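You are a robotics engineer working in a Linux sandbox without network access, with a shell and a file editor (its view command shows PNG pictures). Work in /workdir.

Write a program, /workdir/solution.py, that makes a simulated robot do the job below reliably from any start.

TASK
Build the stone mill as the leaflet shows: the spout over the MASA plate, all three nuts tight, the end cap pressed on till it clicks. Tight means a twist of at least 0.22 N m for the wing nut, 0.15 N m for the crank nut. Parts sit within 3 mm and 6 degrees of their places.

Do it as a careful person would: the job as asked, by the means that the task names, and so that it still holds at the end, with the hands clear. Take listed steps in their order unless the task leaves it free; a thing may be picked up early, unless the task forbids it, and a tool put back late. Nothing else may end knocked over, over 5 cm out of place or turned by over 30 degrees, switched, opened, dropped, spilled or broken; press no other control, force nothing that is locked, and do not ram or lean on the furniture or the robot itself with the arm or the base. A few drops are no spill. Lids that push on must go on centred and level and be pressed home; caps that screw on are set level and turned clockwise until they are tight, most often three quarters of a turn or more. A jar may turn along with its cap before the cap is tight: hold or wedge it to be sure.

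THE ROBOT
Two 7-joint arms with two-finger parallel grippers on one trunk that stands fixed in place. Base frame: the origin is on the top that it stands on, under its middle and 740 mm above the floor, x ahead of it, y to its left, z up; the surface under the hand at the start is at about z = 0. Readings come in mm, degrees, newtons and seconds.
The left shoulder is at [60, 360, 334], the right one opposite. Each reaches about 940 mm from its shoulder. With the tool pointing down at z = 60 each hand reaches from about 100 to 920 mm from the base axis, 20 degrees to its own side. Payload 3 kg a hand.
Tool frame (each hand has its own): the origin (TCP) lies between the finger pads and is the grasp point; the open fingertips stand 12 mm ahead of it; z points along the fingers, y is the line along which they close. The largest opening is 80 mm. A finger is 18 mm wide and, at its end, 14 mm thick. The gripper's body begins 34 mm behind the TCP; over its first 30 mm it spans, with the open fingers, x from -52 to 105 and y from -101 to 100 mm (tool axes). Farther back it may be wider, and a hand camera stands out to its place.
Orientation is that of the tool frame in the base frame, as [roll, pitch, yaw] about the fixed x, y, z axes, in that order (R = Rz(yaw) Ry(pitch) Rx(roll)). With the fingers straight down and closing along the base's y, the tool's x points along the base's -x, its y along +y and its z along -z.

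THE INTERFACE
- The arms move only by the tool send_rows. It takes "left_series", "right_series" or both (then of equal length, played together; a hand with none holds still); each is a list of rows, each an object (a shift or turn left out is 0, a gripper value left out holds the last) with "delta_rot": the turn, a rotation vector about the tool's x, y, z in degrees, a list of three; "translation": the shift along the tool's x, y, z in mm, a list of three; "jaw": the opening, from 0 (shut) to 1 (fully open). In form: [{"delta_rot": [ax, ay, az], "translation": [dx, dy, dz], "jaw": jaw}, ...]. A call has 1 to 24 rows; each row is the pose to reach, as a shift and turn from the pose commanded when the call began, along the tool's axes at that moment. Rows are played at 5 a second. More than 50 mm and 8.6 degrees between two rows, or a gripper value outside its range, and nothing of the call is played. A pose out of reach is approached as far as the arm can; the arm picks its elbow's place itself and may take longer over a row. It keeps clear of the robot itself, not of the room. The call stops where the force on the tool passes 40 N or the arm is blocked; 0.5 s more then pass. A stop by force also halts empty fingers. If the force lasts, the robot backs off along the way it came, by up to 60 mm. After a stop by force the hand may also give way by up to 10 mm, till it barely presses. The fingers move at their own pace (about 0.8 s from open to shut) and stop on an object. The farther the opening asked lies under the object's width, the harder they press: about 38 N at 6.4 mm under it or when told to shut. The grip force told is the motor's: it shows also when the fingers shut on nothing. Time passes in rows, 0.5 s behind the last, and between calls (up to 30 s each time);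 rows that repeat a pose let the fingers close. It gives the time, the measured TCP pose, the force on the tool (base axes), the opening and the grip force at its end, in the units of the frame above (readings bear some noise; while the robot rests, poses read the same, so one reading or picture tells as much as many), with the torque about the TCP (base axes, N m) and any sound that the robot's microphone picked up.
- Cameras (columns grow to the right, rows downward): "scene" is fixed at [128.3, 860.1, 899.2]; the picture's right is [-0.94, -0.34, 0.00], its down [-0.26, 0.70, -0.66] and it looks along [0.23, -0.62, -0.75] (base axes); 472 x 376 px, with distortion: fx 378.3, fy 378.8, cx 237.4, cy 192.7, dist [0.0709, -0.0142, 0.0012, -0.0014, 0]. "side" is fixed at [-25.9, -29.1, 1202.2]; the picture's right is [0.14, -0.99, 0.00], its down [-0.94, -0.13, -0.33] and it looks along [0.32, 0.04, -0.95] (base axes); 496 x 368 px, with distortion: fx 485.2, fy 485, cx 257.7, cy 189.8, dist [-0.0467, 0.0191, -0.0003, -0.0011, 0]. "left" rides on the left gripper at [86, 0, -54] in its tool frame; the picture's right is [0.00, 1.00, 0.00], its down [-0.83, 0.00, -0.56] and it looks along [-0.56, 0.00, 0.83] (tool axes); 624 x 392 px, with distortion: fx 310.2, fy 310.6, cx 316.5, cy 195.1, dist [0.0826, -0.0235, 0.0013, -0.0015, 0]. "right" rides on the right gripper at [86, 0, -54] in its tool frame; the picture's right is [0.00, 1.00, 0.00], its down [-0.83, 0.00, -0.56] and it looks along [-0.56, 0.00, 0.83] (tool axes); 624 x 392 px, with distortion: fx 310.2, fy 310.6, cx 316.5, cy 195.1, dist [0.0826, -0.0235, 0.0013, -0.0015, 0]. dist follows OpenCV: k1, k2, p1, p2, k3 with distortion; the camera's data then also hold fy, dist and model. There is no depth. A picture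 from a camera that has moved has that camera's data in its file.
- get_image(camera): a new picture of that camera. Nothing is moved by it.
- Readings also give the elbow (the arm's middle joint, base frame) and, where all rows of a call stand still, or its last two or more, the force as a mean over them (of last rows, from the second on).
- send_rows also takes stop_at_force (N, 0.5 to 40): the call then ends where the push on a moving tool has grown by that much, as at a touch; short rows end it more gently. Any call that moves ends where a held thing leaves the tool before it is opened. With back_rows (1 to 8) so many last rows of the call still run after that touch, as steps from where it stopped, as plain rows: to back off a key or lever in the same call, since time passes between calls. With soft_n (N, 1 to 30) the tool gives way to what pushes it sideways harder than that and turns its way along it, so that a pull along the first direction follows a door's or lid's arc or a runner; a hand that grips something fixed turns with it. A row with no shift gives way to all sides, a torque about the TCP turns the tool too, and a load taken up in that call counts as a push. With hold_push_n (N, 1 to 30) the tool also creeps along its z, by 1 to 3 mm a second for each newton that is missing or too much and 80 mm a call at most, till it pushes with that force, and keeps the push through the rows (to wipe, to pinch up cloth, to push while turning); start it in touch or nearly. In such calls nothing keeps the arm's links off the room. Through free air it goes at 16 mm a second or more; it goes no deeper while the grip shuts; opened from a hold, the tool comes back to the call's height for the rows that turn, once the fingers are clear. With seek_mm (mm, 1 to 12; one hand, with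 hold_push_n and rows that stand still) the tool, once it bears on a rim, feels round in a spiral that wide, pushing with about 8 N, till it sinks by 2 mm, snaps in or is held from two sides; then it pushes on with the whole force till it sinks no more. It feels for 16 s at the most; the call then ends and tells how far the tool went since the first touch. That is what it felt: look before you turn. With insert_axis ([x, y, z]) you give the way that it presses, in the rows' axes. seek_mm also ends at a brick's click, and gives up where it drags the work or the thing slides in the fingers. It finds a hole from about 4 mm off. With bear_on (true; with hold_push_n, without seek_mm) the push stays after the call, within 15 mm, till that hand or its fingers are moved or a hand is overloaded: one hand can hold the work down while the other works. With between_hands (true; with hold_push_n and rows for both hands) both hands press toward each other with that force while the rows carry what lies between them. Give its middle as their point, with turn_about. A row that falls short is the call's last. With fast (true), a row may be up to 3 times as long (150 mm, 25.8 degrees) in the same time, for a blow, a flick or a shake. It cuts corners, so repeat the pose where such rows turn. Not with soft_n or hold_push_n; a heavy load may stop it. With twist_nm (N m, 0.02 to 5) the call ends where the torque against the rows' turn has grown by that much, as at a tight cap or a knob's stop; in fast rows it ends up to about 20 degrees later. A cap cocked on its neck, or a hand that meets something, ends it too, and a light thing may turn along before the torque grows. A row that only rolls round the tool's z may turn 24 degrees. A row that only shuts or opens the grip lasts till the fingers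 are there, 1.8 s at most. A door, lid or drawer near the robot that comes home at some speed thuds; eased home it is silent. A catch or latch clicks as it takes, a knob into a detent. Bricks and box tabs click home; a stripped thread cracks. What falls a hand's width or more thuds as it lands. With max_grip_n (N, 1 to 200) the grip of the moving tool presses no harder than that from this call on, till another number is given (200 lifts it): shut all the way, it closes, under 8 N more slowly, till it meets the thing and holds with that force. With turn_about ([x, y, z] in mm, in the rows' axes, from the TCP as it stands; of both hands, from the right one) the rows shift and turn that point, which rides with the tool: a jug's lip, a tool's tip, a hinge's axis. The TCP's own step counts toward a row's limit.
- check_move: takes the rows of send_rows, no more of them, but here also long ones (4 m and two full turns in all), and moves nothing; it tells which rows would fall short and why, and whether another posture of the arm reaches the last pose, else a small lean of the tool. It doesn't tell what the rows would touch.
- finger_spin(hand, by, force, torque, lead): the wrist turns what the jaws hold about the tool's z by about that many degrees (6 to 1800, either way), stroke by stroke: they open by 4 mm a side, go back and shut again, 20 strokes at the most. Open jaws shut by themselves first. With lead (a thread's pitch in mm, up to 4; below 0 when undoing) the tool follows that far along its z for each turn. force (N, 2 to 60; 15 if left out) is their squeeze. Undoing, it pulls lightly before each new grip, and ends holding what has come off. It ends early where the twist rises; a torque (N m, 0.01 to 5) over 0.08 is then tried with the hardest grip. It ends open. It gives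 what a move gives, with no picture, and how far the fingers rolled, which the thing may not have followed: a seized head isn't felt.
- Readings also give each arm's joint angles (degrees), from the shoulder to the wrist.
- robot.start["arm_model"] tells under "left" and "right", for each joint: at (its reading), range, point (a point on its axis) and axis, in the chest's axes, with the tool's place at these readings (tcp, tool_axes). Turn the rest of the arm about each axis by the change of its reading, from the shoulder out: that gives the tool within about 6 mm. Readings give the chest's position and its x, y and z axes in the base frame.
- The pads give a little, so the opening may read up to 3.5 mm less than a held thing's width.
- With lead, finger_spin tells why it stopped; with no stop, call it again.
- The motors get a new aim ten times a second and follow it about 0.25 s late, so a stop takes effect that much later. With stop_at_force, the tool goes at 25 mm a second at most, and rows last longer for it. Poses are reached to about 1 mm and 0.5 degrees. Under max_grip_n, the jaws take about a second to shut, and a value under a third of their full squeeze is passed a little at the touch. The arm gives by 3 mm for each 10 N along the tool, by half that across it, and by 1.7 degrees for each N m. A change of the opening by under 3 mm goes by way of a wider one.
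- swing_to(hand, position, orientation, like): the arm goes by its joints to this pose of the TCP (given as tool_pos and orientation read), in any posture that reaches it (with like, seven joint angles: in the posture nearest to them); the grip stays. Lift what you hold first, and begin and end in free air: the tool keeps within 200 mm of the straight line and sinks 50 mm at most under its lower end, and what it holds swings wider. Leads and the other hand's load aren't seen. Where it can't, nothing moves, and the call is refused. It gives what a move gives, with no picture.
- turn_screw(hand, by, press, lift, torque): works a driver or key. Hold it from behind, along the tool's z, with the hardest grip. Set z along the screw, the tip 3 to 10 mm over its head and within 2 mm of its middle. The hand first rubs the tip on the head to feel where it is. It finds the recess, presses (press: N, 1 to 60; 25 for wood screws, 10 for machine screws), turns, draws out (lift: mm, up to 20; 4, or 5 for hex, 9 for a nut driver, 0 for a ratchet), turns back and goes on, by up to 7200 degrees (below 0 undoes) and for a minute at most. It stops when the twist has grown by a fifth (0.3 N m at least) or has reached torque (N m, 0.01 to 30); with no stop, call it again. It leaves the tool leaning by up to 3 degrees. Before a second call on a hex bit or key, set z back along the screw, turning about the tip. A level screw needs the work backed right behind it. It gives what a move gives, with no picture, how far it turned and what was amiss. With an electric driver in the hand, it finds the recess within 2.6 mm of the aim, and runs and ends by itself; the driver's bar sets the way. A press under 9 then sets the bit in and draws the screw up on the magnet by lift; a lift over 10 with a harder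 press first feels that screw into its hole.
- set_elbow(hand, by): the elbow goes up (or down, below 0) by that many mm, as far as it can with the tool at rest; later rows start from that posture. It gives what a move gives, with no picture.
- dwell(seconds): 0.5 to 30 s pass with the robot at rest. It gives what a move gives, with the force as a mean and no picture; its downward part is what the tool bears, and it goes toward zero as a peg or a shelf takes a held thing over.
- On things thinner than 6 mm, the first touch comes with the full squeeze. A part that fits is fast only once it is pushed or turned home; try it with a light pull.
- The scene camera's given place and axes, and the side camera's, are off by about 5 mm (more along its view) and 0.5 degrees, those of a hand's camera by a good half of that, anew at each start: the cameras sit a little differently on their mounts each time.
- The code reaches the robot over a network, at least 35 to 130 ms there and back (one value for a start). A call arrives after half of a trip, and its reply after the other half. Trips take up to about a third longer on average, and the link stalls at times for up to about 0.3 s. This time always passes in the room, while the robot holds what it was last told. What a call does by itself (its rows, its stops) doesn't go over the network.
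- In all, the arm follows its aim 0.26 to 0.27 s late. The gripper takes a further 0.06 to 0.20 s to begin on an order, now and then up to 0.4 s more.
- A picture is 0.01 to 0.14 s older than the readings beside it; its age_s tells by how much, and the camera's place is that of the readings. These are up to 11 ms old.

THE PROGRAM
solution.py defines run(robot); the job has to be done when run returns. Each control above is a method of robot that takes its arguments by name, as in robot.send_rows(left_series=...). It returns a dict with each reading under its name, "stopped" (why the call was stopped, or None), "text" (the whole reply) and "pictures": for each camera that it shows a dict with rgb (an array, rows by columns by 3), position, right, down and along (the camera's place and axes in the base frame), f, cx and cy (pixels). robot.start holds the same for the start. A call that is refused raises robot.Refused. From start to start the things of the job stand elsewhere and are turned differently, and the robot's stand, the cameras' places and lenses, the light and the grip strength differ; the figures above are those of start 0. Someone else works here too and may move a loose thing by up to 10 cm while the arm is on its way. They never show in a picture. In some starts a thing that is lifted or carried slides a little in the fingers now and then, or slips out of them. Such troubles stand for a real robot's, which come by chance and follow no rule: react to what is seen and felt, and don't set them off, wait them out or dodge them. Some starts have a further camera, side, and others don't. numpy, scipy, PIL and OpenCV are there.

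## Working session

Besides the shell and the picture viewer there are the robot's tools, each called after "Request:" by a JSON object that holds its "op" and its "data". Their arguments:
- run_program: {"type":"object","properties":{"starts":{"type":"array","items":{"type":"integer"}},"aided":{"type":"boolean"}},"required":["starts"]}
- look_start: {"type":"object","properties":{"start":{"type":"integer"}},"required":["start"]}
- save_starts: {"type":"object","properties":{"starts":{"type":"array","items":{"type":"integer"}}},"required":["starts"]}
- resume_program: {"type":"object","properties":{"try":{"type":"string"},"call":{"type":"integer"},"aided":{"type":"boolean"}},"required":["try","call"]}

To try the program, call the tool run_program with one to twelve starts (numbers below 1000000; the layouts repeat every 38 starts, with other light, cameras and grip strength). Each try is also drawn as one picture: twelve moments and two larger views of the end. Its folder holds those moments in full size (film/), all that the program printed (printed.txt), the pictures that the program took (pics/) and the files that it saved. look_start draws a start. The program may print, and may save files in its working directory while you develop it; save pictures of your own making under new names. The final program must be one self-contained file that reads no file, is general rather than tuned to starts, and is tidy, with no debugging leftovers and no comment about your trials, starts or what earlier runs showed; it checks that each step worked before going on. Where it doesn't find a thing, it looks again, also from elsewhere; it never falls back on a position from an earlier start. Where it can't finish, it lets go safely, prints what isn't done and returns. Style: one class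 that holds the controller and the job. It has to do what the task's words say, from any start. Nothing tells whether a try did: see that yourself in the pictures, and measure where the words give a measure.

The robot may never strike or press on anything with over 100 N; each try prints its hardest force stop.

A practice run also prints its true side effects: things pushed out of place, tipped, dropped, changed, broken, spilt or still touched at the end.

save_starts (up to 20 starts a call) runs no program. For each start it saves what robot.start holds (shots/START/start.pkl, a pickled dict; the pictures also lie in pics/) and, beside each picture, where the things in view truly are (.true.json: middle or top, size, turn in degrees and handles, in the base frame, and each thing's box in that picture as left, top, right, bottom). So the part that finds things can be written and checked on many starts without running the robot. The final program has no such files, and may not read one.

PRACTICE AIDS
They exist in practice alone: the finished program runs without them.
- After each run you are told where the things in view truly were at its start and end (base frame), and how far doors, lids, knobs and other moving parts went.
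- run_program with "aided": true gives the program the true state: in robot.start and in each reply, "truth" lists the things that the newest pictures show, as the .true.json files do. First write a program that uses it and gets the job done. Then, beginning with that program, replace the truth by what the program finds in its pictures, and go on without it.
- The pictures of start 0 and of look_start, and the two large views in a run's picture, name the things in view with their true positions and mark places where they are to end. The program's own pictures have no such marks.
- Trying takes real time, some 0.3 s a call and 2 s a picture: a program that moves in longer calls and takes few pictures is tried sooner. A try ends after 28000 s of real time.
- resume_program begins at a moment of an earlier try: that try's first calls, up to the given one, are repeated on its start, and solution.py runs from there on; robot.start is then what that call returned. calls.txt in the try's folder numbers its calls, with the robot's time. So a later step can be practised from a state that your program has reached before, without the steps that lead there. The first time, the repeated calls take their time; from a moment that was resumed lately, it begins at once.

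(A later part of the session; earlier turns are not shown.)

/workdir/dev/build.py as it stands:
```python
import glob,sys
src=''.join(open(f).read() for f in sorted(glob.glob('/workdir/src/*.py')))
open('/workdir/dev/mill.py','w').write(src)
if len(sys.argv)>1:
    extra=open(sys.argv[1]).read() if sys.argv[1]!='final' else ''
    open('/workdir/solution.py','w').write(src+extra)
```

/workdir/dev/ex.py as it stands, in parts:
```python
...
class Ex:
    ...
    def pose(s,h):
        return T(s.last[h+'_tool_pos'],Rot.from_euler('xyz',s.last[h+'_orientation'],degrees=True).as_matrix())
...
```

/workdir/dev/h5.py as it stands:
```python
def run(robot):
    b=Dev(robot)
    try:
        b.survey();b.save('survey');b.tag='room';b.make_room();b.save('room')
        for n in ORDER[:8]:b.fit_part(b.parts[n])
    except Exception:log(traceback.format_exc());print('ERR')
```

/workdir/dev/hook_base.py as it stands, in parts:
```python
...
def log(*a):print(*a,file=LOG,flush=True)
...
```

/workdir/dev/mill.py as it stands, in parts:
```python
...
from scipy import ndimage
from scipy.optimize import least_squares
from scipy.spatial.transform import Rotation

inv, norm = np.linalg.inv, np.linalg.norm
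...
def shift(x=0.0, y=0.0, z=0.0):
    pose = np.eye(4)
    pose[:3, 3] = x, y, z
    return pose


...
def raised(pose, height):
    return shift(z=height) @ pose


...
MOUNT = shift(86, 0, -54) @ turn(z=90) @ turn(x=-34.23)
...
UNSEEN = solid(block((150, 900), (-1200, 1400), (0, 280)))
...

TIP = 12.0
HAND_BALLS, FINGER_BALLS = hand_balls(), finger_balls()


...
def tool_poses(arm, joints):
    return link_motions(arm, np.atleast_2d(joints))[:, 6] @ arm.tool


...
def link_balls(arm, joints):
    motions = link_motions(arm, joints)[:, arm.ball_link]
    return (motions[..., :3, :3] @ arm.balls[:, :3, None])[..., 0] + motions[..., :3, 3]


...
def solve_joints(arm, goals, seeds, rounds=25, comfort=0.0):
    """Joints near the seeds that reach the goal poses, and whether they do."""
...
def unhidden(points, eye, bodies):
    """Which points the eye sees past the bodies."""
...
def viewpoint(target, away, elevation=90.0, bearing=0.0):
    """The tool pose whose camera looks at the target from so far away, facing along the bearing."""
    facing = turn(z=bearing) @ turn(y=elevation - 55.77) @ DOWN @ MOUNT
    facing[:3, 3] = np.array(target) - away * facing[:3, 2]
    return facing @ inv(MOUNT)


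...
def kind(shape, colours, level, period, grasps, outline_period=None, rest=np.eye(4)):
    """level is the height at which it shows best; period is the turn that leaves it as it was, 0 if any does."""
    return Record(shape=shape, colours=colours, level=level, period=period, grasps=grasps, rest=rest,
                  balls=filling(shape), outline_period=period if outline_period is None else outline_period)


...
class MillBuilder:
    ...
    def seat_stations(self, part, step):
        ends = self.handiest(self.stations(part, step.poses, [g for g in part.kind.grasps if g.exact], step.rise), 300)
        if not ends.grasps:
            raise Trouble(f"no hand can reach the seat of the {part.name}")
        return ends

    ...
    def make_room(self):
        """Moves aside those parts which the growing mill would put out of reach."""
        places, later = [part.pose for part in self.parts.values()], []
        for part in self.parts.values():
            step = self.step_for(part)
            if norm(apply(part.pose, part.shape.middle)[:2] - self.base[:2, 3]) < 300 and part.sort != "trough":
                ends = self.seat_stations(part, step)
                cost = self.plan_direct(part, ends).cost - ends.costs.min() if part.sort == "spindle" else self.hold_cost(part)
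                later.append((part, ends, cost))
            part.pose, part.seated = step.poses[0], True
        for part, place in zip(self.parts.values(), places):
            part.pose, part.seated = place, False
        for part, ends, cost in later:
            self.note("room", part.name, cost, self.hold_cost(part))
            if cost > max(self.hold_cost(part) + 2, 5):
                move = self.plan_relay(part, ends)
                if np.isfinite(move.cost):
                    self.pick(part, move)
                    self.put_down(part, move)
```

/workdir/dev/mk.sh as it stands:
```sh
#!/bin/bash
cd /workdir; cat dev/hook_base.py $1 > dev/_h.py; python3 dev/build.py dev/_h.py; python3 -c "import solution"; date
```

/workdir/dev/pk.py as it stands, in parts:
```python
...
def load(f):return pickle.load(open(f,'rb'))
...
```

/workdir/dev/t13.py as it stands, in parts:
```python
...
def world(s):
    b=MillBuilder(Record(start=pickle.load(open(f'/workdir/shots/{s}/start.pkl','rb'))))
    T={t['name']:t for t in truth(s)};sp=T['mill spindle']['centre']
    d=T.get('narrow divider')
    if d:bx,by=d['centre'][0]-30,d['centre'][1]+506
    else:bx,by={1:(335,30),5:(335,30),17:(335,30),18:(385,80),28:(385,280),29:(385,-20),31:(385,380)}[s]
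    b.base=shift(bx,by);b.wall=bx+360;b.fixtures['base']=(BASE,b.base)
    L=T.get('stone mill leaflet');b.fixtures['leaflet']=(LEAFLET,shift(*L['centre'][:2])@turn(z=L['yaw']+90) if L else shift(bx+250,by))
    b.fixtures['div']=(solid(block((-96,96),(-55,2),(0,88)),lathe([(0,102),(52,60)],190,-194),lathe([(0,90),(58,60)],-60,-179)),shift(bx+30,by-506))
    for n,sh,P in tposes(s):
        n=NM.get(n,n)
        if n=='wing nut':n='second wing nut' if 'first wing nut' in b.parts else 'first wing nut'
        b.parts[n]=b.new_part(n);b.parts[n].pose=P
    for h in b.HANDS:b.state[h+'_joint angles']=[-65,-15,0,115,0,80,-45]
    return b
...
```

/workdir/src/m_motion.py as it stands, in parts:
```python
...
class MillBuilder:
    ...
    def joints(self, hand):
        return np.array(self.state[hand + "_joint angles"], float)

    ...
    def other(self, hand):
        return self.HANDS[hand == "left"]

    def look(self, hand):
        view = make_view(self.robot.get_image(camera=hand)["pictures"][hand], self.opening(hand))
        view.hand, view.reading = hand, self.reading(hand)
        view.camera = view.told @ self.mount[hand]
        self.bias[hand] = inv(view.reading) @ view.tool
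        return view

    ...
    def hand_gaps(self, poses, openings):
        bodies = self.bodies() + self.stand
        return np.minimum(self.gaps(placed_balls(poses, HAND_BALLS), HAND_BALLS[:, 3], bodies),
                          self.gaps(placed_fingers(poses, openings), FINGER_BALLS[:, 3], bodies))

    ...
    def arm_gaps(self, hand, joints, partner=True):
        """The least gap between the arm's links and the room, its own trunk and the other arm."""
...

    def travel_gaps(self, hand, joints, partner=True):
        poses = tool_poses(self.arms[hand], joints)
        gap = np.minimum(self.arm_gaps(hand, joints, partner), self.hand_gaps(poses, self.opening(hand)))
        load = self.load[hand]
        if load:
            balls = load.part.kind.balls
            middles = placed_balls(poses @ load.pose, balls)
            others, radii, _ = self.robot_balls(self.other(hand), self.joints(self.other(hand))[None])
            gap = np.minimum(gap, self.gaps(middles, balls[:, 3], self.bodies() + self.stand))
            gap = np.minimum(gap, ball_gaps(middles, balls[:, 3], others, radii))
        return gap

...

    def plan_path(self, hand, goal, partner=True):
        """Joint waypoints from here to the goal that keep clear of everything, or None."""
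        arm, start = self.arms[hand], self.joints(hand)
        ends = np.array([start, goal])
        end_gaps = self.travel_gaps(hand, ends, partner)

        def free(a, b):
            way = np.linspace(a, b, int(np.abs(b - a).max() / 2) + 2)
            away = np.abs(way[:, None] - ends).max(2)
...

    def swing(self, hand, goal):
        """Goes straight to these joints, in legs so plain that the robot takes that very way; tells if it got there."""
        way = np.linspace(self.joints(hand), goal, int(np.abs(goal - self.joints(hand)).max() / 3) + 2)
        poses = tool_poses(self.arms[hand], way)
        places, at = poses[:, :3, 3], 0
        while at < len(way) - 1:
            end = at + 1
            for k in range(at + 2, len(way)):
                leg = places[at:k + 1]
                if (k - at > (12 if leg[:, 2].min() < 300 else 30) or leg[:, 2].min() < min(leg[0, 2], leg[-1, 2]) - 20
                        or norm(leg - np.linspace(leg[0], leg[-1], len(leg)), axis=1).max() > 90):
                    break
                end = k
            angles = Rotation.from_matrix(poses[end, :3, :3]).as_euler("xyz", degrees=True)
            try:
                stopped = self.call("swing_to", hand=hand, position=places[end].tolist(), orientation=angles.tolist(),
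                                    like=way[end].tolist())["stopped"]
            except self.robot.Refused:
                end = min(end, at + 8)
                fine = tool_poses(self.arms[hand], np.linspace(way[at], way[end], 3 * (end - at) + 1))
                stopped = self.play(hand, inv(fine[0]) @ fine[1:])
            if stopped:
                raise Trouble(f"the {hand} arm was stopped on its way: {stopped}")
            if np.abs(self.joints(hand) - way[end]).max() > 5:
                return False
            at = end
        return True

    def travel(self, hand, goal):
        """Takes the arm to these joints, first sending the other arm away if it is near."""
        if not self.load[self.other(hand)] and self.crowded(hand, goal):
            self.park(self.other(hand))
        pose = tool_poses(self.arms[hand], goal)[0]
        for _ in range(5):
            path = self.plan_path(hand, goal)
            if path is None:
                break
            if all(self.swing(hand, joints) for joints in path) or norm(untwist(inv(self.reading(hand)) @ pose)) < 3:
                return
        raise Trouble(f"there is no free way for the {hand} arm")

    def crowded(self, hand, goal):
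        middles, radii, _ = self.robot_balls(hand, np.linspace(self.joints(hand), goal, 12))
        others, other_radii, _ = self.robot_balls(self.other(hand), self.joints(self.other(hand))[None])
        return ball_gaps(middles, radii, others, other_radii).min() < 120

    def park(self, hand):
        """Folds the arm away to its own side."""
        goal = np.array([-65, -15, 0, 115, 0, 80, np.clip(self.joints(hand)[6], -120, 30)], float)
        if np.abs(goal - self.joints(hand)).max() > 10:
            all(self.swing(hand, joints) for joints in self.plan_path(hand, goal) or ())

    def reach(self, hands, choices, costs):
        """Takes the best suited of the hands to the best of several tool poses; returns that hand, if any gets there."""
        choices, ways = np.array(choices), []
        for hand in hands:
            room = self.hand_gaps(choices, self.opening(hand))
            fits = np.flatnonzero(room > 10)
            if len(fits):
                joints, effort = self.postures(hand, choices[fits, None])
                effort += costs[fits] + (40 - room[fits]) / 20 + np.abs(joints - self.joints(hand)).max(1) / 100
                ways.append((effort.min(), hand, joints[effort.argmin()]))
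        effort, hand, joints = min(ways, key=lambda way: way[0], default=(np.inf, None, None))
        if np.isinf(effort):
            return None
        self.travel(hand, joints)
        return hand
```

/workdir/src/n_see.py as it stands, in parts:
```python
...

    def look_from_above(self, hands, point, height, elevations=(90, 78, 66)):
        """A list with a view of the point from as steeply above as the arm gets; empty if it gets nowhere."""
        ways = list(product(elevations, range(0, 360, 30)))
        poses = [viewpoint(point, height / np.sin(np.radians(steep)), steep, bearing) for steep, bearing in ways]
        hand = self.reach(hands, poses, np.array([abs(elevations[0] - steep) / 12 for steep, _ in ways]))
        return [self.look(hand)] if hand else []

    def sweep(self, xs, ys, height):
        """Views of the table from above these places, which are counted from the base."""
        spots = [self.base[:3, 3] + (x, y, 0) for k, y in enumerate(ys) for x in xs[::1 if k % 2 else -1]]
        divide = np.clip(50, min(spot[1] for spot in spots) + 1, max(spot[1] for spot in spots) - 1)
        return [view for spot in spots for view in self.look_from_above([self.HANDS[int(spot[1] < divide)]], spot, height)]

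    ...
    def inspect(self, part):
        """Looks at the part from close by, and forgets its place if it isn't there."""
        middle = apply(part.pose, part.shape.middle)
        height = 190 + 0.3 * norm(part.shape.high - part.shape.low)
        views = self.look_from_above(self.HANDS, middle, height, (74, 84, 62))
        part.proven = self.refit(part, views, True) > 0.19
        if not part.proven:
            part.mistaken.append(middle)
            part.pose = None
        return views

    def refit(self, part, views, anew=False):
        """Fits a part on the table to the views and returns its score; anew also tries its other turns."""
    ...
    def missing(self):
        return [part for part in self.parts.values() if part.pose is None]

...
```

```bash
cd /workdir && for s in 1 4; do tail -12 runs/012_start$s/log.txt | cut -c1-220; grep INSPECT runs/012_start$s/log.txt | awk '{$1="";printf "%s;", $0}' | sed -E 's/\(array\(\[[^]]*\]\), np.float64\(([^)]*)\)\)/\1/g; s/True //g'; echo; done; cat > dev/likeerr.py <<'EOF'
import sys,re,glob,numpy as np
n=0
for f in sum((glob.glob(f'/workdir/runs/{a}*/log.txt') for a in sys.argv[1:]),[]):
    for l in open(f):
        m=re.search(r'like\[(.*?)\] q\[(.*?)\]',l)
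        if m:
            a,b=(np.array(x.split(),float) for x in m.groups());n+=1
            if abs(a-b).max()>2:print(f.split('/')[-2],l[:170])
        if 'REFUSED' in l:print(f.split('/')[-2],l[:200].strip())
print(n,'swings')
EOF
python3 dev/likeerr.py 012
```

```text
INSPECT bridge True 0.87 0.85 (array([ 567.9, -405. ]), np.float64(84.6))
CHECKPOINT survey 98
Traceback (most recent call last):
  File "solution.py", line 1720, in run
    b.survey();b.save('survey');b.tag='room';b.make_room();b.save('room')
                                             ~~~~~~~~~~~^^
  File "solution.py", line 1663, in make_room
    ends = self.seat_stations(part, step)
  File "solution.py", line 1430, in seat_stations
    raise Trouble(f"no hand can reach the seat of the {part.name}")
<run_path>.Trouble: no hand can reach the seat of the feed worm

 grip 0.48 0.51 0.1; trough 0.55 0.91 155.9; bed stone 0.59 0.93 63.9; feed worm 0.63 0.79 53.4; second wing nut 0.69 0.64 61.6; end cap 0.87 0.73 0.1; spindle 0.55 0.74 83.9; first wing nut 0.74 0.57 134.0; crank nut 0.72 0.86 -0.0; crank 0.68 0.70 92.3; bush 0.68 0.87 0.1; hopper 0.43 0.84 -0.1; runner stone 0.67 0.84 77.6; bridge 0.87 0.85 84.6;
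Traceback (most recent call last):
  File "solution.py", line 1720, in run
    b.survey();b.save('survey');b.tag='room';b.make_room();b.save('room')
                                             ~~~~~~~~~~~^^
  File "solution.py", line 1662, in make_room
    if norm(apply(part.pose, part.shape.middle)[:2] - self.base[:2, 3]) < 300 and part.sort != "trough":
            ~~~~~^^^^^^^^^^^^^^^^^^^^^^^^^^^^^^
  File "solution.py", line 42, in apply
    return np.asarray(points, float) @ pose[:3, :3].T + pose[:3, 3]
                                       ~~~~^^^^^^^^
TypeError: 'NoneType' object is not subscriptable

 second wing nut 0.68 0.55 98.6; bed stone 0.59 0.91 47.8; trough 0.48 0.88 -3.6; end cap 0.83 0.80 0.2; first wing nut 0.62 0.54 -9.7; spindle 0.66 0.75 -107.6; crank nut 0.78 0.85 -0.0; hopper 0.49 0.82 -0.0; bush 0.84 0.84 0.0; runner stone 0.69 0.88 9.6; crank False 0.00 0.00 None; feed worm 0.57 0.79 64.0; bridge 0.77 0.87 167.2;
012_start4   #3 6.1 swing l like[  6.7 -17.1   0.5 121.2   4.5 109.9   7.5] q[  4.1 -17.5   2.8 121.4   5.  109.6   6.8] -> [391.0, 299.9, 426.8] [-179.8, -33.8, 180.0] F[0.0, 0.9, 
012_start4   #29 76.0 swing l like[-33.3  -5.2  -0.2 156.2  -1.5  47.1  -2.3] q[-35.6  -5.2   2.3 156.4  -1.4  46.9  -2.2] -> [334.2, 544.2, 135.3] [179.8, -18.1, -149.8] F[0.5, -1.
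012_start4   #34 84.8 swing l like[-56.6  -8.9   1.9 116.6   4.1  73.6  36.3] q[-54.1  -8.8  -0.3 116.5   3.8  73.7  36.8] -> [364.3, 765.8, 412.1] [-177.9, -3.4, -87.7] F[-0.6, 0.6
012_start4   #40 96.1 swing r like[ 59.6  50.4   1.9  18.9 -25.5  75.1  71.8] q[ 62.8  42.8  -8.   33.1 -18.   68.5  72.9] -> [527.7, 309.7, 581.0] [150.5, 32.3, 158.3] F[-0.1, 0.0,
012_start4   #41 101.1 swing r like[ 48.9  51.8  17.2  51.7 -35.2  60.9 -10.7] q[ 50.1  51.2  14.7  52.3 -33.3  60.1 -11. ] -> [547.3, 326.5, 305.0] [-155.7, 11.2, -96.7] F[0.5, -0.
012_start4   #42 102.7 swing r like[ 42.9  55.6  28.   59.7 -42.6  57.6 -46.5] q[ 44.8  54.8  24.5  59.9 -39.7  56.6 -47.5] -> [513.6, 329.4, 213.8] [-160.0, -5.0, -57.6] F[0.0, 0.3
012_start4   #43 104.4 swing r like[ 37.   59.5  38.8  67.7 -50.   54.3 -82.3] q[ 38.   58.5  36.7  68.2 -48.2  53.3 -82.5] -> [460.1, 334.6, 149.5] [-168.6, -10.8, -15.3] F[0.1, 0.
012_start4   #44 106.1 swing r like[  31.    63.3   49.6   75.7  -57.3   51.  -118.1] q[  32.1   62.2   47.4   75.9  -54.8   49.8 -119. ] -> [395.0, 343.7, 119.4] [-172.5, -11.6, 28
012_start4   #45 107.8 swing r like[  25.1   67.1   60.4   83.7  -64.7   47.8 -153.9] q[  25.9   65.9   58.7   83.7  -62.5   46.8 -154.9] -> [328.1, 354.9, 128.3] [-174.6, -17.3, 71
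012_start4   #46 109.1 swing r like[  22.1   69.1   65.8   87.7  -68.4   46.1 -171.8] q[  22.9   67.5   64.1   87.7  -66.3   45.1 -172.5] -> [296.5, 359.7, 146.1] [-178.8, -22.1, 93
012_start4 REFUSED swing_to it found no way there; nothing moved
012_start4   #51 120.5 swing r like[  42.9   13.9   32.5  142.7  -32.4    5.5 -165.4] q[  41.5   14.2   33.7  142.4  -35.1    6.  -163.2] -> [141.4, 166.3, 152.6] [177.9, -21.1, 90.
012_start4   #52 121.5 swing r like[  45.3   14.6   32.3  144.   -29.6    6.6 -165.5] q[  41.6   15.3   35.5  143.7  -33.8    7.1 -162.5] -> [120.3, 154.2, 136.4] [-180.0, -18.4, 90
012_start4   #54 124.3 swing r like[  56.6   -0.2   11.1  153.6  -35.7   14.  -126.9] q[  44.1   -0.3   23.6  153.7  -36.2   13.8 -126.5] -> [212.0, 66.4, 158.4] [177.1, -17.2, 49.1
012_start4   #55 125.8 swing r like[  62.9   -6.7    1.   157.8  -36.5   16.8 -112.1] q[  59.7   -6.7    4.3  157.8  -36.2   16.8 -112.1] -> [236.2, 31.0, 175.3] [179.9, -18.4, 29.9
012_start4   #59 133.4 swing r like[ -65.   -15.     0.   115.     0.    80.  -112.1] q[ -62.1  -15.1   -2.6  115.    -0.6   80.  -111.5] -> [261.4, -793.5, 468.0] [180.0, 0.1, -133
012_start4   #60 137.1 swing l like[ -2.5  -1.7   2.4 122.4   7.2  65.5  32.3] q[ -8.1  -1.7   7.8 122.3   7.5  65.9  31.9] -> [570.3, 343.1, 312.9] [-178.2, -8.9, -144.5] F[-0.5, 0
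012_start4   #61 139.0 swing l like[ 27.2   5.4   6.8 126.3  11.3  58.1  33.2] q[ 24.7   5.4   9.3 126.2  11.   58.3  33.5] -> [465.2, 54.8, 231.1] [-178.1, -13.7, -174.2] F[-0.1, -
012_start4   #79 171.4 swing r like[   2.2   -2.7   -0.   152.4   -3.2   12.2 -174.8] q[  -8.4   -2.8   11.   152.5   -0.9   12.  -176.8] -> [539.6, -339.0, 194.4] [-180.0, -18.2, 0
012_start1   #6 15.2 swing l like[-33.6   1.7   4.7 113.1  16.8  95.2  28.1] q[-25.8   1.9  -3.3 112.8  17.   95.6  28.2] -> [485.0, 524.9, 346.9] [179.7, -34.5, -119.6] F[-0.3, -0.
012_start1   #21 39.4 swing r like[ 35.4   0.6  -5.5 118.7  38.   66.2  72.4] q[ 31.    0.6  -1.1 118.7  38.   66.2  72.4] -> [485.5, -6.6, 347.2] [180.0, -34.3, 119.9] F[0.9, -0.2,
012_start1   #23 41.3 swing r like[ 56.5 -12.8   0.1 131.1  28.3  83.2  47.8] q[ 54.2 -13.    2.3 131.2  28.7  83.3  47.1] -> [205.3, 28.3, 347.3] [179.7, -34.2, -179.6] F[-0.2, -0.
012_start1   #34 84.8 swing l like[-10.4  -3.4   1.2 149.3   8.2  51.5  14.6] q[-20.4  -3.5  11.1 149.4   9.   51.5  13.7] -> [427.2, 405.4, 159.1] [-179.9, -18.2, -150.1] F[-0.8, 1
012_start1   #37 89.4 swing l like[-65.  -15.    0.  115.    0.   80.   13.7] q[-61.4 -15.   -3.  115.   -0.9  80.   14.5] -> [262.9, 793.2, 468.2] [179.9, 0.0, -101.4] F[0.1, -0.4,
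012_start1   #38 92.0 swing r like[ 18.    4.7   3.6 102.4   4.8  93.1  33.9] q[ 12.7   5.    9.1 102.1   4.6  93.2  34.2] -> [529.2, -154.9, 383.8] [-172.6, -19.7, 165.9] F[-0.8, -
012_start1   #40 95.7 swing r like[  5.2  14.5  20.2  54.4   3.6 131.6  42.4] q[  8.   14.   16.4  54.7   4.2 131.4  41.6] -> [512.2, -163.3, 617.7] [-172.9, -19.6, 164.0] F[-0.2, 0
012_start1   #41 97.2 swing r like[ 29.6  31.6  14.2  36.4  -5.7 150.4  52.5] q[ 27.4  32.5  19.2  35.3  -7.4 151.   54.3] -> [463.4, -63.9, 567.7] [-149.7, -23.8, 161.1] F[-0.3, -0
012_start1   #42 99.2 swing r like[ 55.3  50.4  11.2  44.9   5.5 100.5  64.6] q[ 53.8  51.1  14.8  44.1   2.9 101.   65.7] -> [367.2, 286.2, 307.2] [-172.0, -19.3, 177.9] F[0.0, -0.
012_start1 REFUSED swing_to it found no way there; nothing moved
012_start1   #45 107.9 swing r like[ 18.3  35.5  50.4  46.9 -11.6  85.1  57.1] q[19.8 34.9 47.1 46.5 -9.3 85.2 56.2] -> [534.5, 189.6, 588.0] [153.2, -1.6, 179.4] F[0.1, -0.6, 0.3] 
012_start1   #46 109.7 swing r like[-16.2   7.4  61.7  45.8  -6.2  89.5  36.1] q[-12.3   7.5  57.4  45.   -5.7  89.8  35.9] -> [499.0, -32.9, 854.7] [151.5, 30.6, 176.6] F[0.2, 1.6,
012_start1   #48 113.9 swing r like[-65.   -7.6   0.   83.    0.  104.7  30. ] q[-60.6  -7.6  -3.8  82.9  -0.4 104.7  30.4] -> [263.1, -793.3, 627.9] [179.9, -0.1, 85.1] F[-0.1, 0.0
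012_start1   #50 119.1 swing l like[-28.5  -1.4   4.3 128.7  17.3  55.   47.9] q[-31.2  -1.6   6.9 128.9  17.4  54.9  48. ] -> [541.6, 538.9, 279.2] [-173.3, -12.3, -98.1] F[-0.5, -
012_start1   #55 126.9 swing l like[ 14.1  -5.    2.4 152.7  18.5  46.5  32. ] q[ 11.4  -5.    5.1 152.8  19.   46.6  31.5] -> [404.4, 229.1, 154.9] [-179.8, -18.3, -150.1] F[1.2, 0
012_start1   #59 133.6 swing l like[-65. -15.   0. 115.   0.  80.  30.] q[-62.5 -15.1  -2.2 115.2  -0.2  79.9  30.2] -> [262.5, 793.1, 467.6] [-179.7, -0.1, -85.1] F[-0.1, 0.0, -0.8
012_start1 REFUSED swing_to it found no way there; nothing moved
012_start1 REFUSED swing_to it found no way there; nothing moved
012_start1   #66 155.2 swing r like[ 47.   16.   -0.5  67.4 -10.9  45.7  70.9] q[ 45.3  16.3   1.6  66.7 -11.8  46.3  71.2] -> [591.1, 176.0, 682.2] [133.2, 25.4, 148.4] F[-0.6, -0.
012_start1   #70 161.1 swing r like[ 61.9  -0.5   4.  144.2  23.3  46.4  48.2] q[ 58.2  -0.5   7.6 144.3  23.4  46.1  48. ] -> [203.8, 46.5, 174.9] [179.8, -18.2, -179.9] F[-0.4, 0.
012_start1   #72 163.7 swing r like[ 69.9   2.    4.6 149.2  29.3  37.6  49.7] q[ 62.1   2.   12.4 149.2  28.9  37.4  50.1] -> [142.9, 45.7, 136.1] [179.9, -18.1, -179.9] F[-1.0, -0
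012_start1   #74 165.8 swing r like[ 72.6  -2.1   2.4 154.1  19.2  42.7  29.2] q[ 61.8  -2.3  13.3 154.2  20.1  42.8  28.3] -> [128.9, -6.1, 132.0] [179.7, -18.3, -149.8] F[0.1, 0.1
012_start1   #80 177.8 swing l like[ -0.9  -0.3   1.4 116.7   5.5  70.3  32.3] q[ -9.   -0.6   9.5 117.    5.5  70.1  32.3] -> [583.9, 340.0, 338.5] [-179.5, -8.2, -146.1] F[0.0, 0.
012_start1   #95 201.8 swing l like[ 15.9  -0.6  12.9  78.2  15.  107.1  39.2] q[ 21.3  -0.8   7.6  78.4  15.  106.9  39.4] -> [474.7, 65.2, 607.9] [-171.2, -12.3, -174.2] F[0.2, -0
012_start1   #96 204.4 swing r like[-35.   -3.9   3.5 127.9  17.   53.8  63.1] q[-37.4  -4.1   5.8 128.2  17.3  53.4  62.9] -> [523.2, -605.6, 308.9] [172.5, -11.7, 76.2] F[0.7, 0.4
126 swings
```

```bash
cd /workdir && python3 - <<'EOF'
p='src/a_geom.py';s=open(p).read()
s=s.replace("from scipy.optimize import least_squares\n","from scipy.sparse.csgraph import dijkstra\n")
open(p,'w').write(s)
p='src/m_motion.py';s=open(p).read()
a=s.index("    def plan_path(self");b=s.index("    def swing(self")
s=s[:a]+'''    def plan_path(self, hand, goal):
        """The shortest joint waypoints from here to the goal that keep clear of everything, or None."""
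        arm, ends = self.arms[hand], np.array([self.joints(hand), goal])
        end_gaps, nodes, checked = self.travel_gaps(hand, ends), list(ends), {}

        def free(way):
            needed = np.minimum((end_gaps - 2 + 0.8 * np.abs(way[:, None] - ends).max(2)).min(1), 28)
            return self.travel_gaps(hand, way) > needed

        def passable(i, j):
            if (i, j) not in checked:
                way = np.linspace(nodes[i], nodes[j], int(np.abs(nodes[j] - nodes[i]).max() / 2) + 2)
                checked[i, j] = checked[j, i] = all(free(way[k::4]).all() for k in (2, 0, 1, 3) if k < len(way))
            return checked[i, j]

        if passable(0, 1):
            return [goal]
        fresh, lifted = [], ends
        for height in (70, 150, 240):
            lifted = solve_joints(arm, raised(tool_poses(arm, ends), height), lifted, comfort=0.3)[0]
            fresh += list(lifted)
        bearings = -arm.side * np.degrees(np.arctan2(*(tool_poses(arm, ends)[:, :2, 3] - arm.shoulder[:2]).T[::-1]))
        fresh += [np.r_[bearing, READY, spin] for bearing in (*bearings, 0) for spin in ends[:, 6]]
        for _ in range(6):
            fresh = np.clip(fresh, arm.limits[0] + 4, arm.limits[1] - 4)
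            nodes += list(fresh[free(fresh)])
            lengths = norm((np.array(nodes)[:, None] - nodes) * (1, 1, 1, 1, 0.6, 0.6, 0.3), axis=2) + 10
            for _ in range(120):
                for pair in (pair for pair, good in checked.items() if not good):
                    lengths[pair] = 0
                way, before = [0], dijkstra(lengths, indices=1, return_predecessors=True)[1]
                while before[way[-1]] >= 0:
                    way.append(before[way[-1]])
                if len(way) == 1:
                    break
                if all(passable(i, j) for i, j in zip(way, way[1:])):
                    return [nodes[k] for k in way[1:]]
            fresh = np.array(nodes)[self.random.integers(len(nodes), size=30)] + self.random.normal(0, 18, (30, 7))
        return None

'''+s[b:]
s=s.replace("def travel_gaps(self, hand, joints, partner=True):","def travel_gaps(self, hand, joints):").replace("gap = np.minimum(self.arm_gaps(hand, joints, partner), self.hand_gaps(poses","gap = np.minimum(self.arm_gaps(hand, joints), self.hand_gaps(poses")
s=s.replace('''            if np.abs(self.joints(hand) - way[end]).max() > 5:
                return False
''','''            if norm(np.subtract(*link_balls(self.arms[hand], np.array([self.joints(hand), way[end]]))), axis=1).max() > 30:
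                return False
''')
s=s.replace('''    def travel(self, hand, goal):
        """Takes the arm to these joints, first sending the other arm away if it is near."""
        if not self.load[self.other(hand)] and self.crowded(hand, goal):
            self.park(self.other(hand))
''','''    def travel(self, hand, goal):
        """Takes the arm to these joints, first sending the other arm away unless it holds something."""
        if not self.load[self.other(hand)]:
            self.park(self.other(hand))
''')
a=s.index("    def crowded(self");b=s.index("    def park(self")
s=s[:a]+s[b:]
s=s.replace("goal = np.array([-65, -15, 0, 115, 0, 80, np.clip(self.joints(hand)[6], -120, 30)], float)\n        if np.abs(goal - self.joints(hand)).max() > 10:","goal = np.r_[-65, READY, np.clip(self.joints(hand)[6], -120, 30)]\n        if not self.parked(hand):")
s=s.replace('''    def park(self''','''    def parked(self, hand):
        return np.abs(self.joints(hand)[:6] - np.r_[-65, READY]).max() < 12

    def park(self''')
s=s.replace("                ways.append((effort.min(), hand","                effort += 0.7 * self.parked(hand) + np.maximum(-self.arms[hand].side * choices[fits, 1, 3], 0) / 150\n                ways.append((effort.min(), hand")
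open(p,'w').write(s)
p='src/c_arm.py';s=open(p).read()
s=s.replace("TIP = 12.0\n","TIP = 12.0\nREADY = (-15.0, 0.0, 115.0, 0.0, 80.0)\n")
open(p,'w').write(s)
p='src/n_see.py';s=open(p).read()
a=s.index("    def look_from_above(self");b=s.index("    def sweep(self")
s=s[:a]+'''    def look_from_above(self, hands, point, height, elevations=(90, 78, 66)):
        """A list with a view of the point, as near to the height and the first elevation as an arm gets; or an empty one."""
        ways = np.array(list(product((1, 1.3), elevations, range(0, 360, 30))))
        poses = np.array([viewpoint(point, far * height / np.sin(np.radians(steep)), steep, bearing) for far, steep, bearing in ways])
        screens = self.stand + [body for body in self.fixtures.values() if body[0] is not UNSEEN]
        clear = [unhidden(np.array([point], float) + (0, 0, 3), (pose @ MOUNT)[:3, 3], screens)[0] for pose in poses]
        costs = 3 * ways[:, 0] + np.abs(elevations[0] - ways[:, 1]) / 12 + np.where(clear, 0, 20)
        hand = self.reach(hands, poses, costs)
        return [self.look(hand)] if hand else []

'''+s[b:]
s=s.replace("(74, 84, 62))\n        part.proven = self.refit(part, views, True) > 0.19","(74, 86, 62, 50))\n        part.proven = not views or self.refit(part, views, True) > 0.19")
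open(p,'w').write(s)
p='src/q_work.py';s=open(p).read()
s=s.replace("part.pose, part.seated = step.poses[0], True","part.pose, part.seated = raised(step.poses[0], -step.short), True")
s=s.replace('''                ends = self.seat_stations(part, step)
                cost =''','''                ends = self.seat_stations(part, step)
                cost =''')
open(p,'w').write(s)
EOF
python3 dev/build.py; cat > dev/t20.py <<'EOF'
from t13 import *
import mill
for s in map(int,sys.argv[1:]):
    b=world(s);b.note=lambda *a:print('  ',*[round(x,1) if isinstance(x,float) else x for x in a],end=';')
    def pick(p,m):
        print('\nMOVE',p.name,m.hand,round(m.cost,1),m.pose[:2,3]);t=time.time();pa=b.plan_path(m.hand,m.pick_joints);print('path',pa and len(pa),round(time.time()-t,1))
    def put(p,m):p.pose=m.pose
    b.pick=pick;b.put_down=put;t=time.time()
    b.make_room();print(s,round(time.time()-t))
EOF
export OMP_NUM_THREADS=1; cd dev; python3 t20.py 1 0
```

```text
Traceback (most recent call last):
  File "/workdir/dev/t20.py", line 9, in <module>
    b.make_room();print(s,round(time.time()-t))
    ~~~~~~~~~~~^^
  File "/workdir/dev/mill.py", line 1660, in make_room
    if norm(apply(part.pose, part.shape.middle)[:2] - self.base[:2, 3]) < 300 and part.sort != "trough":
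            ~~~~~^^^^^^^^^^^^^^^^^^^^^^^^^^^^^^
  File "/workdir/dev/mill.py", line 42, in apply
    return np.asarray(points, float) @ pose[:3, :3].T + pose[:3, 3]
                                       ~~~~^^^^^^^^
TypeError: 'NoneType' object is not subscriptable
```

```bash
cd /workdir && python3 - <<'EOF'
p='dev/t13.py';s=open(p).read()
s=s.replace("n='second wing nut' if 'first wing nut' in b.parts else 'first wing nut'","n='second wing nut' if b.parts['first wing nut'].pose is not None else 'first wing nut'")
s=s.replace("    for h in b.HANDS:b.state","    for k,p in enumerate(b.missing()):p.pose=shift(bx-60,by+560-40*k)@p.kind.rest;print(s,'missing',p.name)\n    for h in b.HANDS:b.state")
open(p,'w').write(s)
EOF
export OMP_NUM_THREADS=1; cd dev; python3 t20.py 1 0
```

```text
   room spindle inf 2.3;
MOVE spindle left 5.6 [ 218.24 -320.41]
path 2 0.2
   room feed worm 0.2 0.2;   room hopper 0.1 0.1;   room bush 0.3 0.3;   room first wing nut 1.3 1.3;   room second wing nut 1.2 1.1;   room crank 0.2 1.3;   room crank nut 1.0 1.0;   room end cap 0.1 0.1;1 38
   room spindle inf 1.2;
MOVE spindle left 6.0 [ 190. -170.]
path 2 0.5
   room bush 1.0 1.0;   room first wing nut 1.0 1.0;   room second wing nut inf 3.0;
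MOVE second wing nut right 6.2 [410. 305.]
path 3 0.7
   room crank 0.8 0.3;   room crank nut 0.3 0.3;   room grip 0.2 0.2;   room end cap 0.3 0.3;0 34
```

```bash
cd /workdir && dev/mk.sh dev/h5.py
```

```text
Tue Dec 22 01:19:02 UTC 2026
```

Request:
{"op": "run_program", "data": {"starts": [1,4]}}

```text
start 1: the program ran to its end; ended at 672 s after 291 calls; force stops 0; side effects: none; picture: runs/013_start1/film.png
truly, at the start (base frame, mm): masa trough middle [271.0, 383.0, 12.0], turned 66.0 degrees; bed stone middle [554.0, 335.0, 15.0], turned 154.0 degrees; mill spindle middle [210.0, 45.0, 6.0], turned 95.0 degrees; runner stone middle [450.0, -271.0, 22.0], turned -108.0 degrees; feed worm middle [400.0, 226.0, 25.0], turned -128.0 degrees; corn hopper middle [293.0, -200.0, 27.0], turned 174.0 degrees; mill bridge middle [568.0, -404.0, 6.0], turned 85.0 degrees; bearing bush middle [119.0, -163.0, 11.0], turned -79.0 degrees; mill crank middle [197.0, -157.0, 37.0], turned -87.0 degrees; crank grip middle [423.0, 402.0, 28.0], turned -129.0 degrees; wing nut middle [137.0, 46.0, 11.0], turned 134.0 degrees; wing nut middle [279.0, 220.0, 11.0], turned -118.0 degrees; crank nut middle [123.0, -8.0, 8.0], turned -14.0 degrees; end cap middle [189.0, 197.0, 8.0], turned -177.0 degrees; stone mill leaflet middle [589.0, 26.0, 133.0], turned -90.0 degrees
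truly, at the end (base frame, mm): masa trough middle [321.0, 29.0, 30.0], turned -88.0 degrees; bed stone middle [336.0, 30.0, 37.0], turned 180.0 degrees; mill spindle middle [313.0, 31.0, 58.0], turned -88.0 degrees; runner stone middle [341.0, 19.0, 85.0], turned -95.0 degrees; feed worm middle [400.0, 226.0, 25.0], turned -128.0 degrees; corn hopper middle [293.0, -200.0, 27.0], turned 174.0 degrees; mill bridge middle [568.0, -404.0, 6.0], turned 85.0 degrees; bearing bush middle [119.0, -163.0, 11.0], turned -79.0 degrees; mill crank middle [197.0, -157.0, 37.0], turned -87.0 degrees; crank grip middle [423.0, 402.0, 28.0], turned -129.0 degrees; wing nut middle [137.0, 46.0, 11.0], turned 134.0 degrees; wing nut middle [279.0, 220.0, 11.0], turned -118.0 degrees; crank nut middle [123.0, -8.0, 8.0], turned -14.0 degrees; end cap middle [189.0, 197.0, 8.0], turned -177.0 degrees; stone mill leaflet middle [589.0, 26.0, 133.0], turned -90.0 degrees
truly, parts that move: pink mailer right lid wing turns from 90 (shut) to 0 (open) degrees: 0 at the start, 0 to 0 on the way, 0 at the end
ERR

start 4: the program ran to its end; ended at 184 s after 83 calls; force stops 0; side effects: none; picture: runs/013_start4/film.png
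truly, at the start (base frame, mm): masa trough middle [341.0, 384.0, 12.0], turned -92.0 degrees; bed stone middle [603.0, 454.0, 15.0], turned -42.0 degrees; mill spindle middle [231.0, 25.0, 6.0], turned 100.0 degrees; runner stone middle [493.0, -194.0, 22.0], turned -86.0 degrees; feed worm middle [263.0, -314.0, 25.0], turned -30.0 degrees; corn hopper middle [344.0, -169.0, 27.0], turned 5.0 degrees; mill bridge middle [529.0, -341.0, 6.0], turned -13.0 degrees; bearing bush middle [654.0, -178.0, 11.0], turned 146.0 degrees; mill crank middle [153.0, -249.0, 37.0], turned 38.0 degrees; crank grip middle [354.0, 233.0, 28.0], turned 52.0 degrees; wing nut middle [120.0, 160.0, 11.0], turned 170.0 degrees; wing nut middle [328.0, 540.0, 11.0], turned 98.0 degrees; crank nut middle [134.0, -114.0, 8.0], turned 66.0 degrees; end cap middle [196.0, 372.0, 8.0], turned -116.0 degrees; stone mill leaflet middle [631.0, 87.0, 133.0], turned -91.0 degrees; narrow divider middle [415.0, -426.0, 48.0], turned 0.0 degrees
truly, at the end (base frame, mm): masa trough middle [341.0, 384.0, 12.0], turned -92.0 degrees; bed stone middle [603.0, 454.0, 15.0], turned -42.0 degrees; mill spindle middle [231.0, 25.0, 6.0], turned 100.0 degrees; runner stone middle [493.0, -194.0, 22.0], turned -86.0 degrees; feed worm middle [263.0, -314.0, 25.0], turned -30.0 degrees; corn hopper middle [344.0, -169.0, 27.0], turned 5.0 degrees; mill bridge middle [529.0, -341.0, 6.0], turned -13.0 degrees; bearing bush middle [654.0, -178.0, 11.0], turned 146.0 degrees; mill crank middle [153.0, -249.0, 37.0], turned 38.0 degrees; crank grip middle [354.0, 233.0, 28.0], turned 52.0 degrees; wing nut middle [120.0, 160.0, 11.0], turned 170.0 degrees; wing nut middle [328.0, 540.0, 11.0], turned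 98.0 degrees; crank nut middle [134.0, -114.0, 8.0], turned 66.0 degrees; end cap middle [196.0, 372.0, 8.0], turned -116.0 degrees; narrow divider middle [415.0, -426.0, 48.0], turned 0.0 degrees; wide divider middle [415.0, -474.0, 48.0], turned 0.0 degrees
truly, parts that move: pink mailer right inner wall turns from 90 (shut) to 0 (open) degrees: -0 at the start, -0 to -0 on the way, -0 at the end
ERR
```

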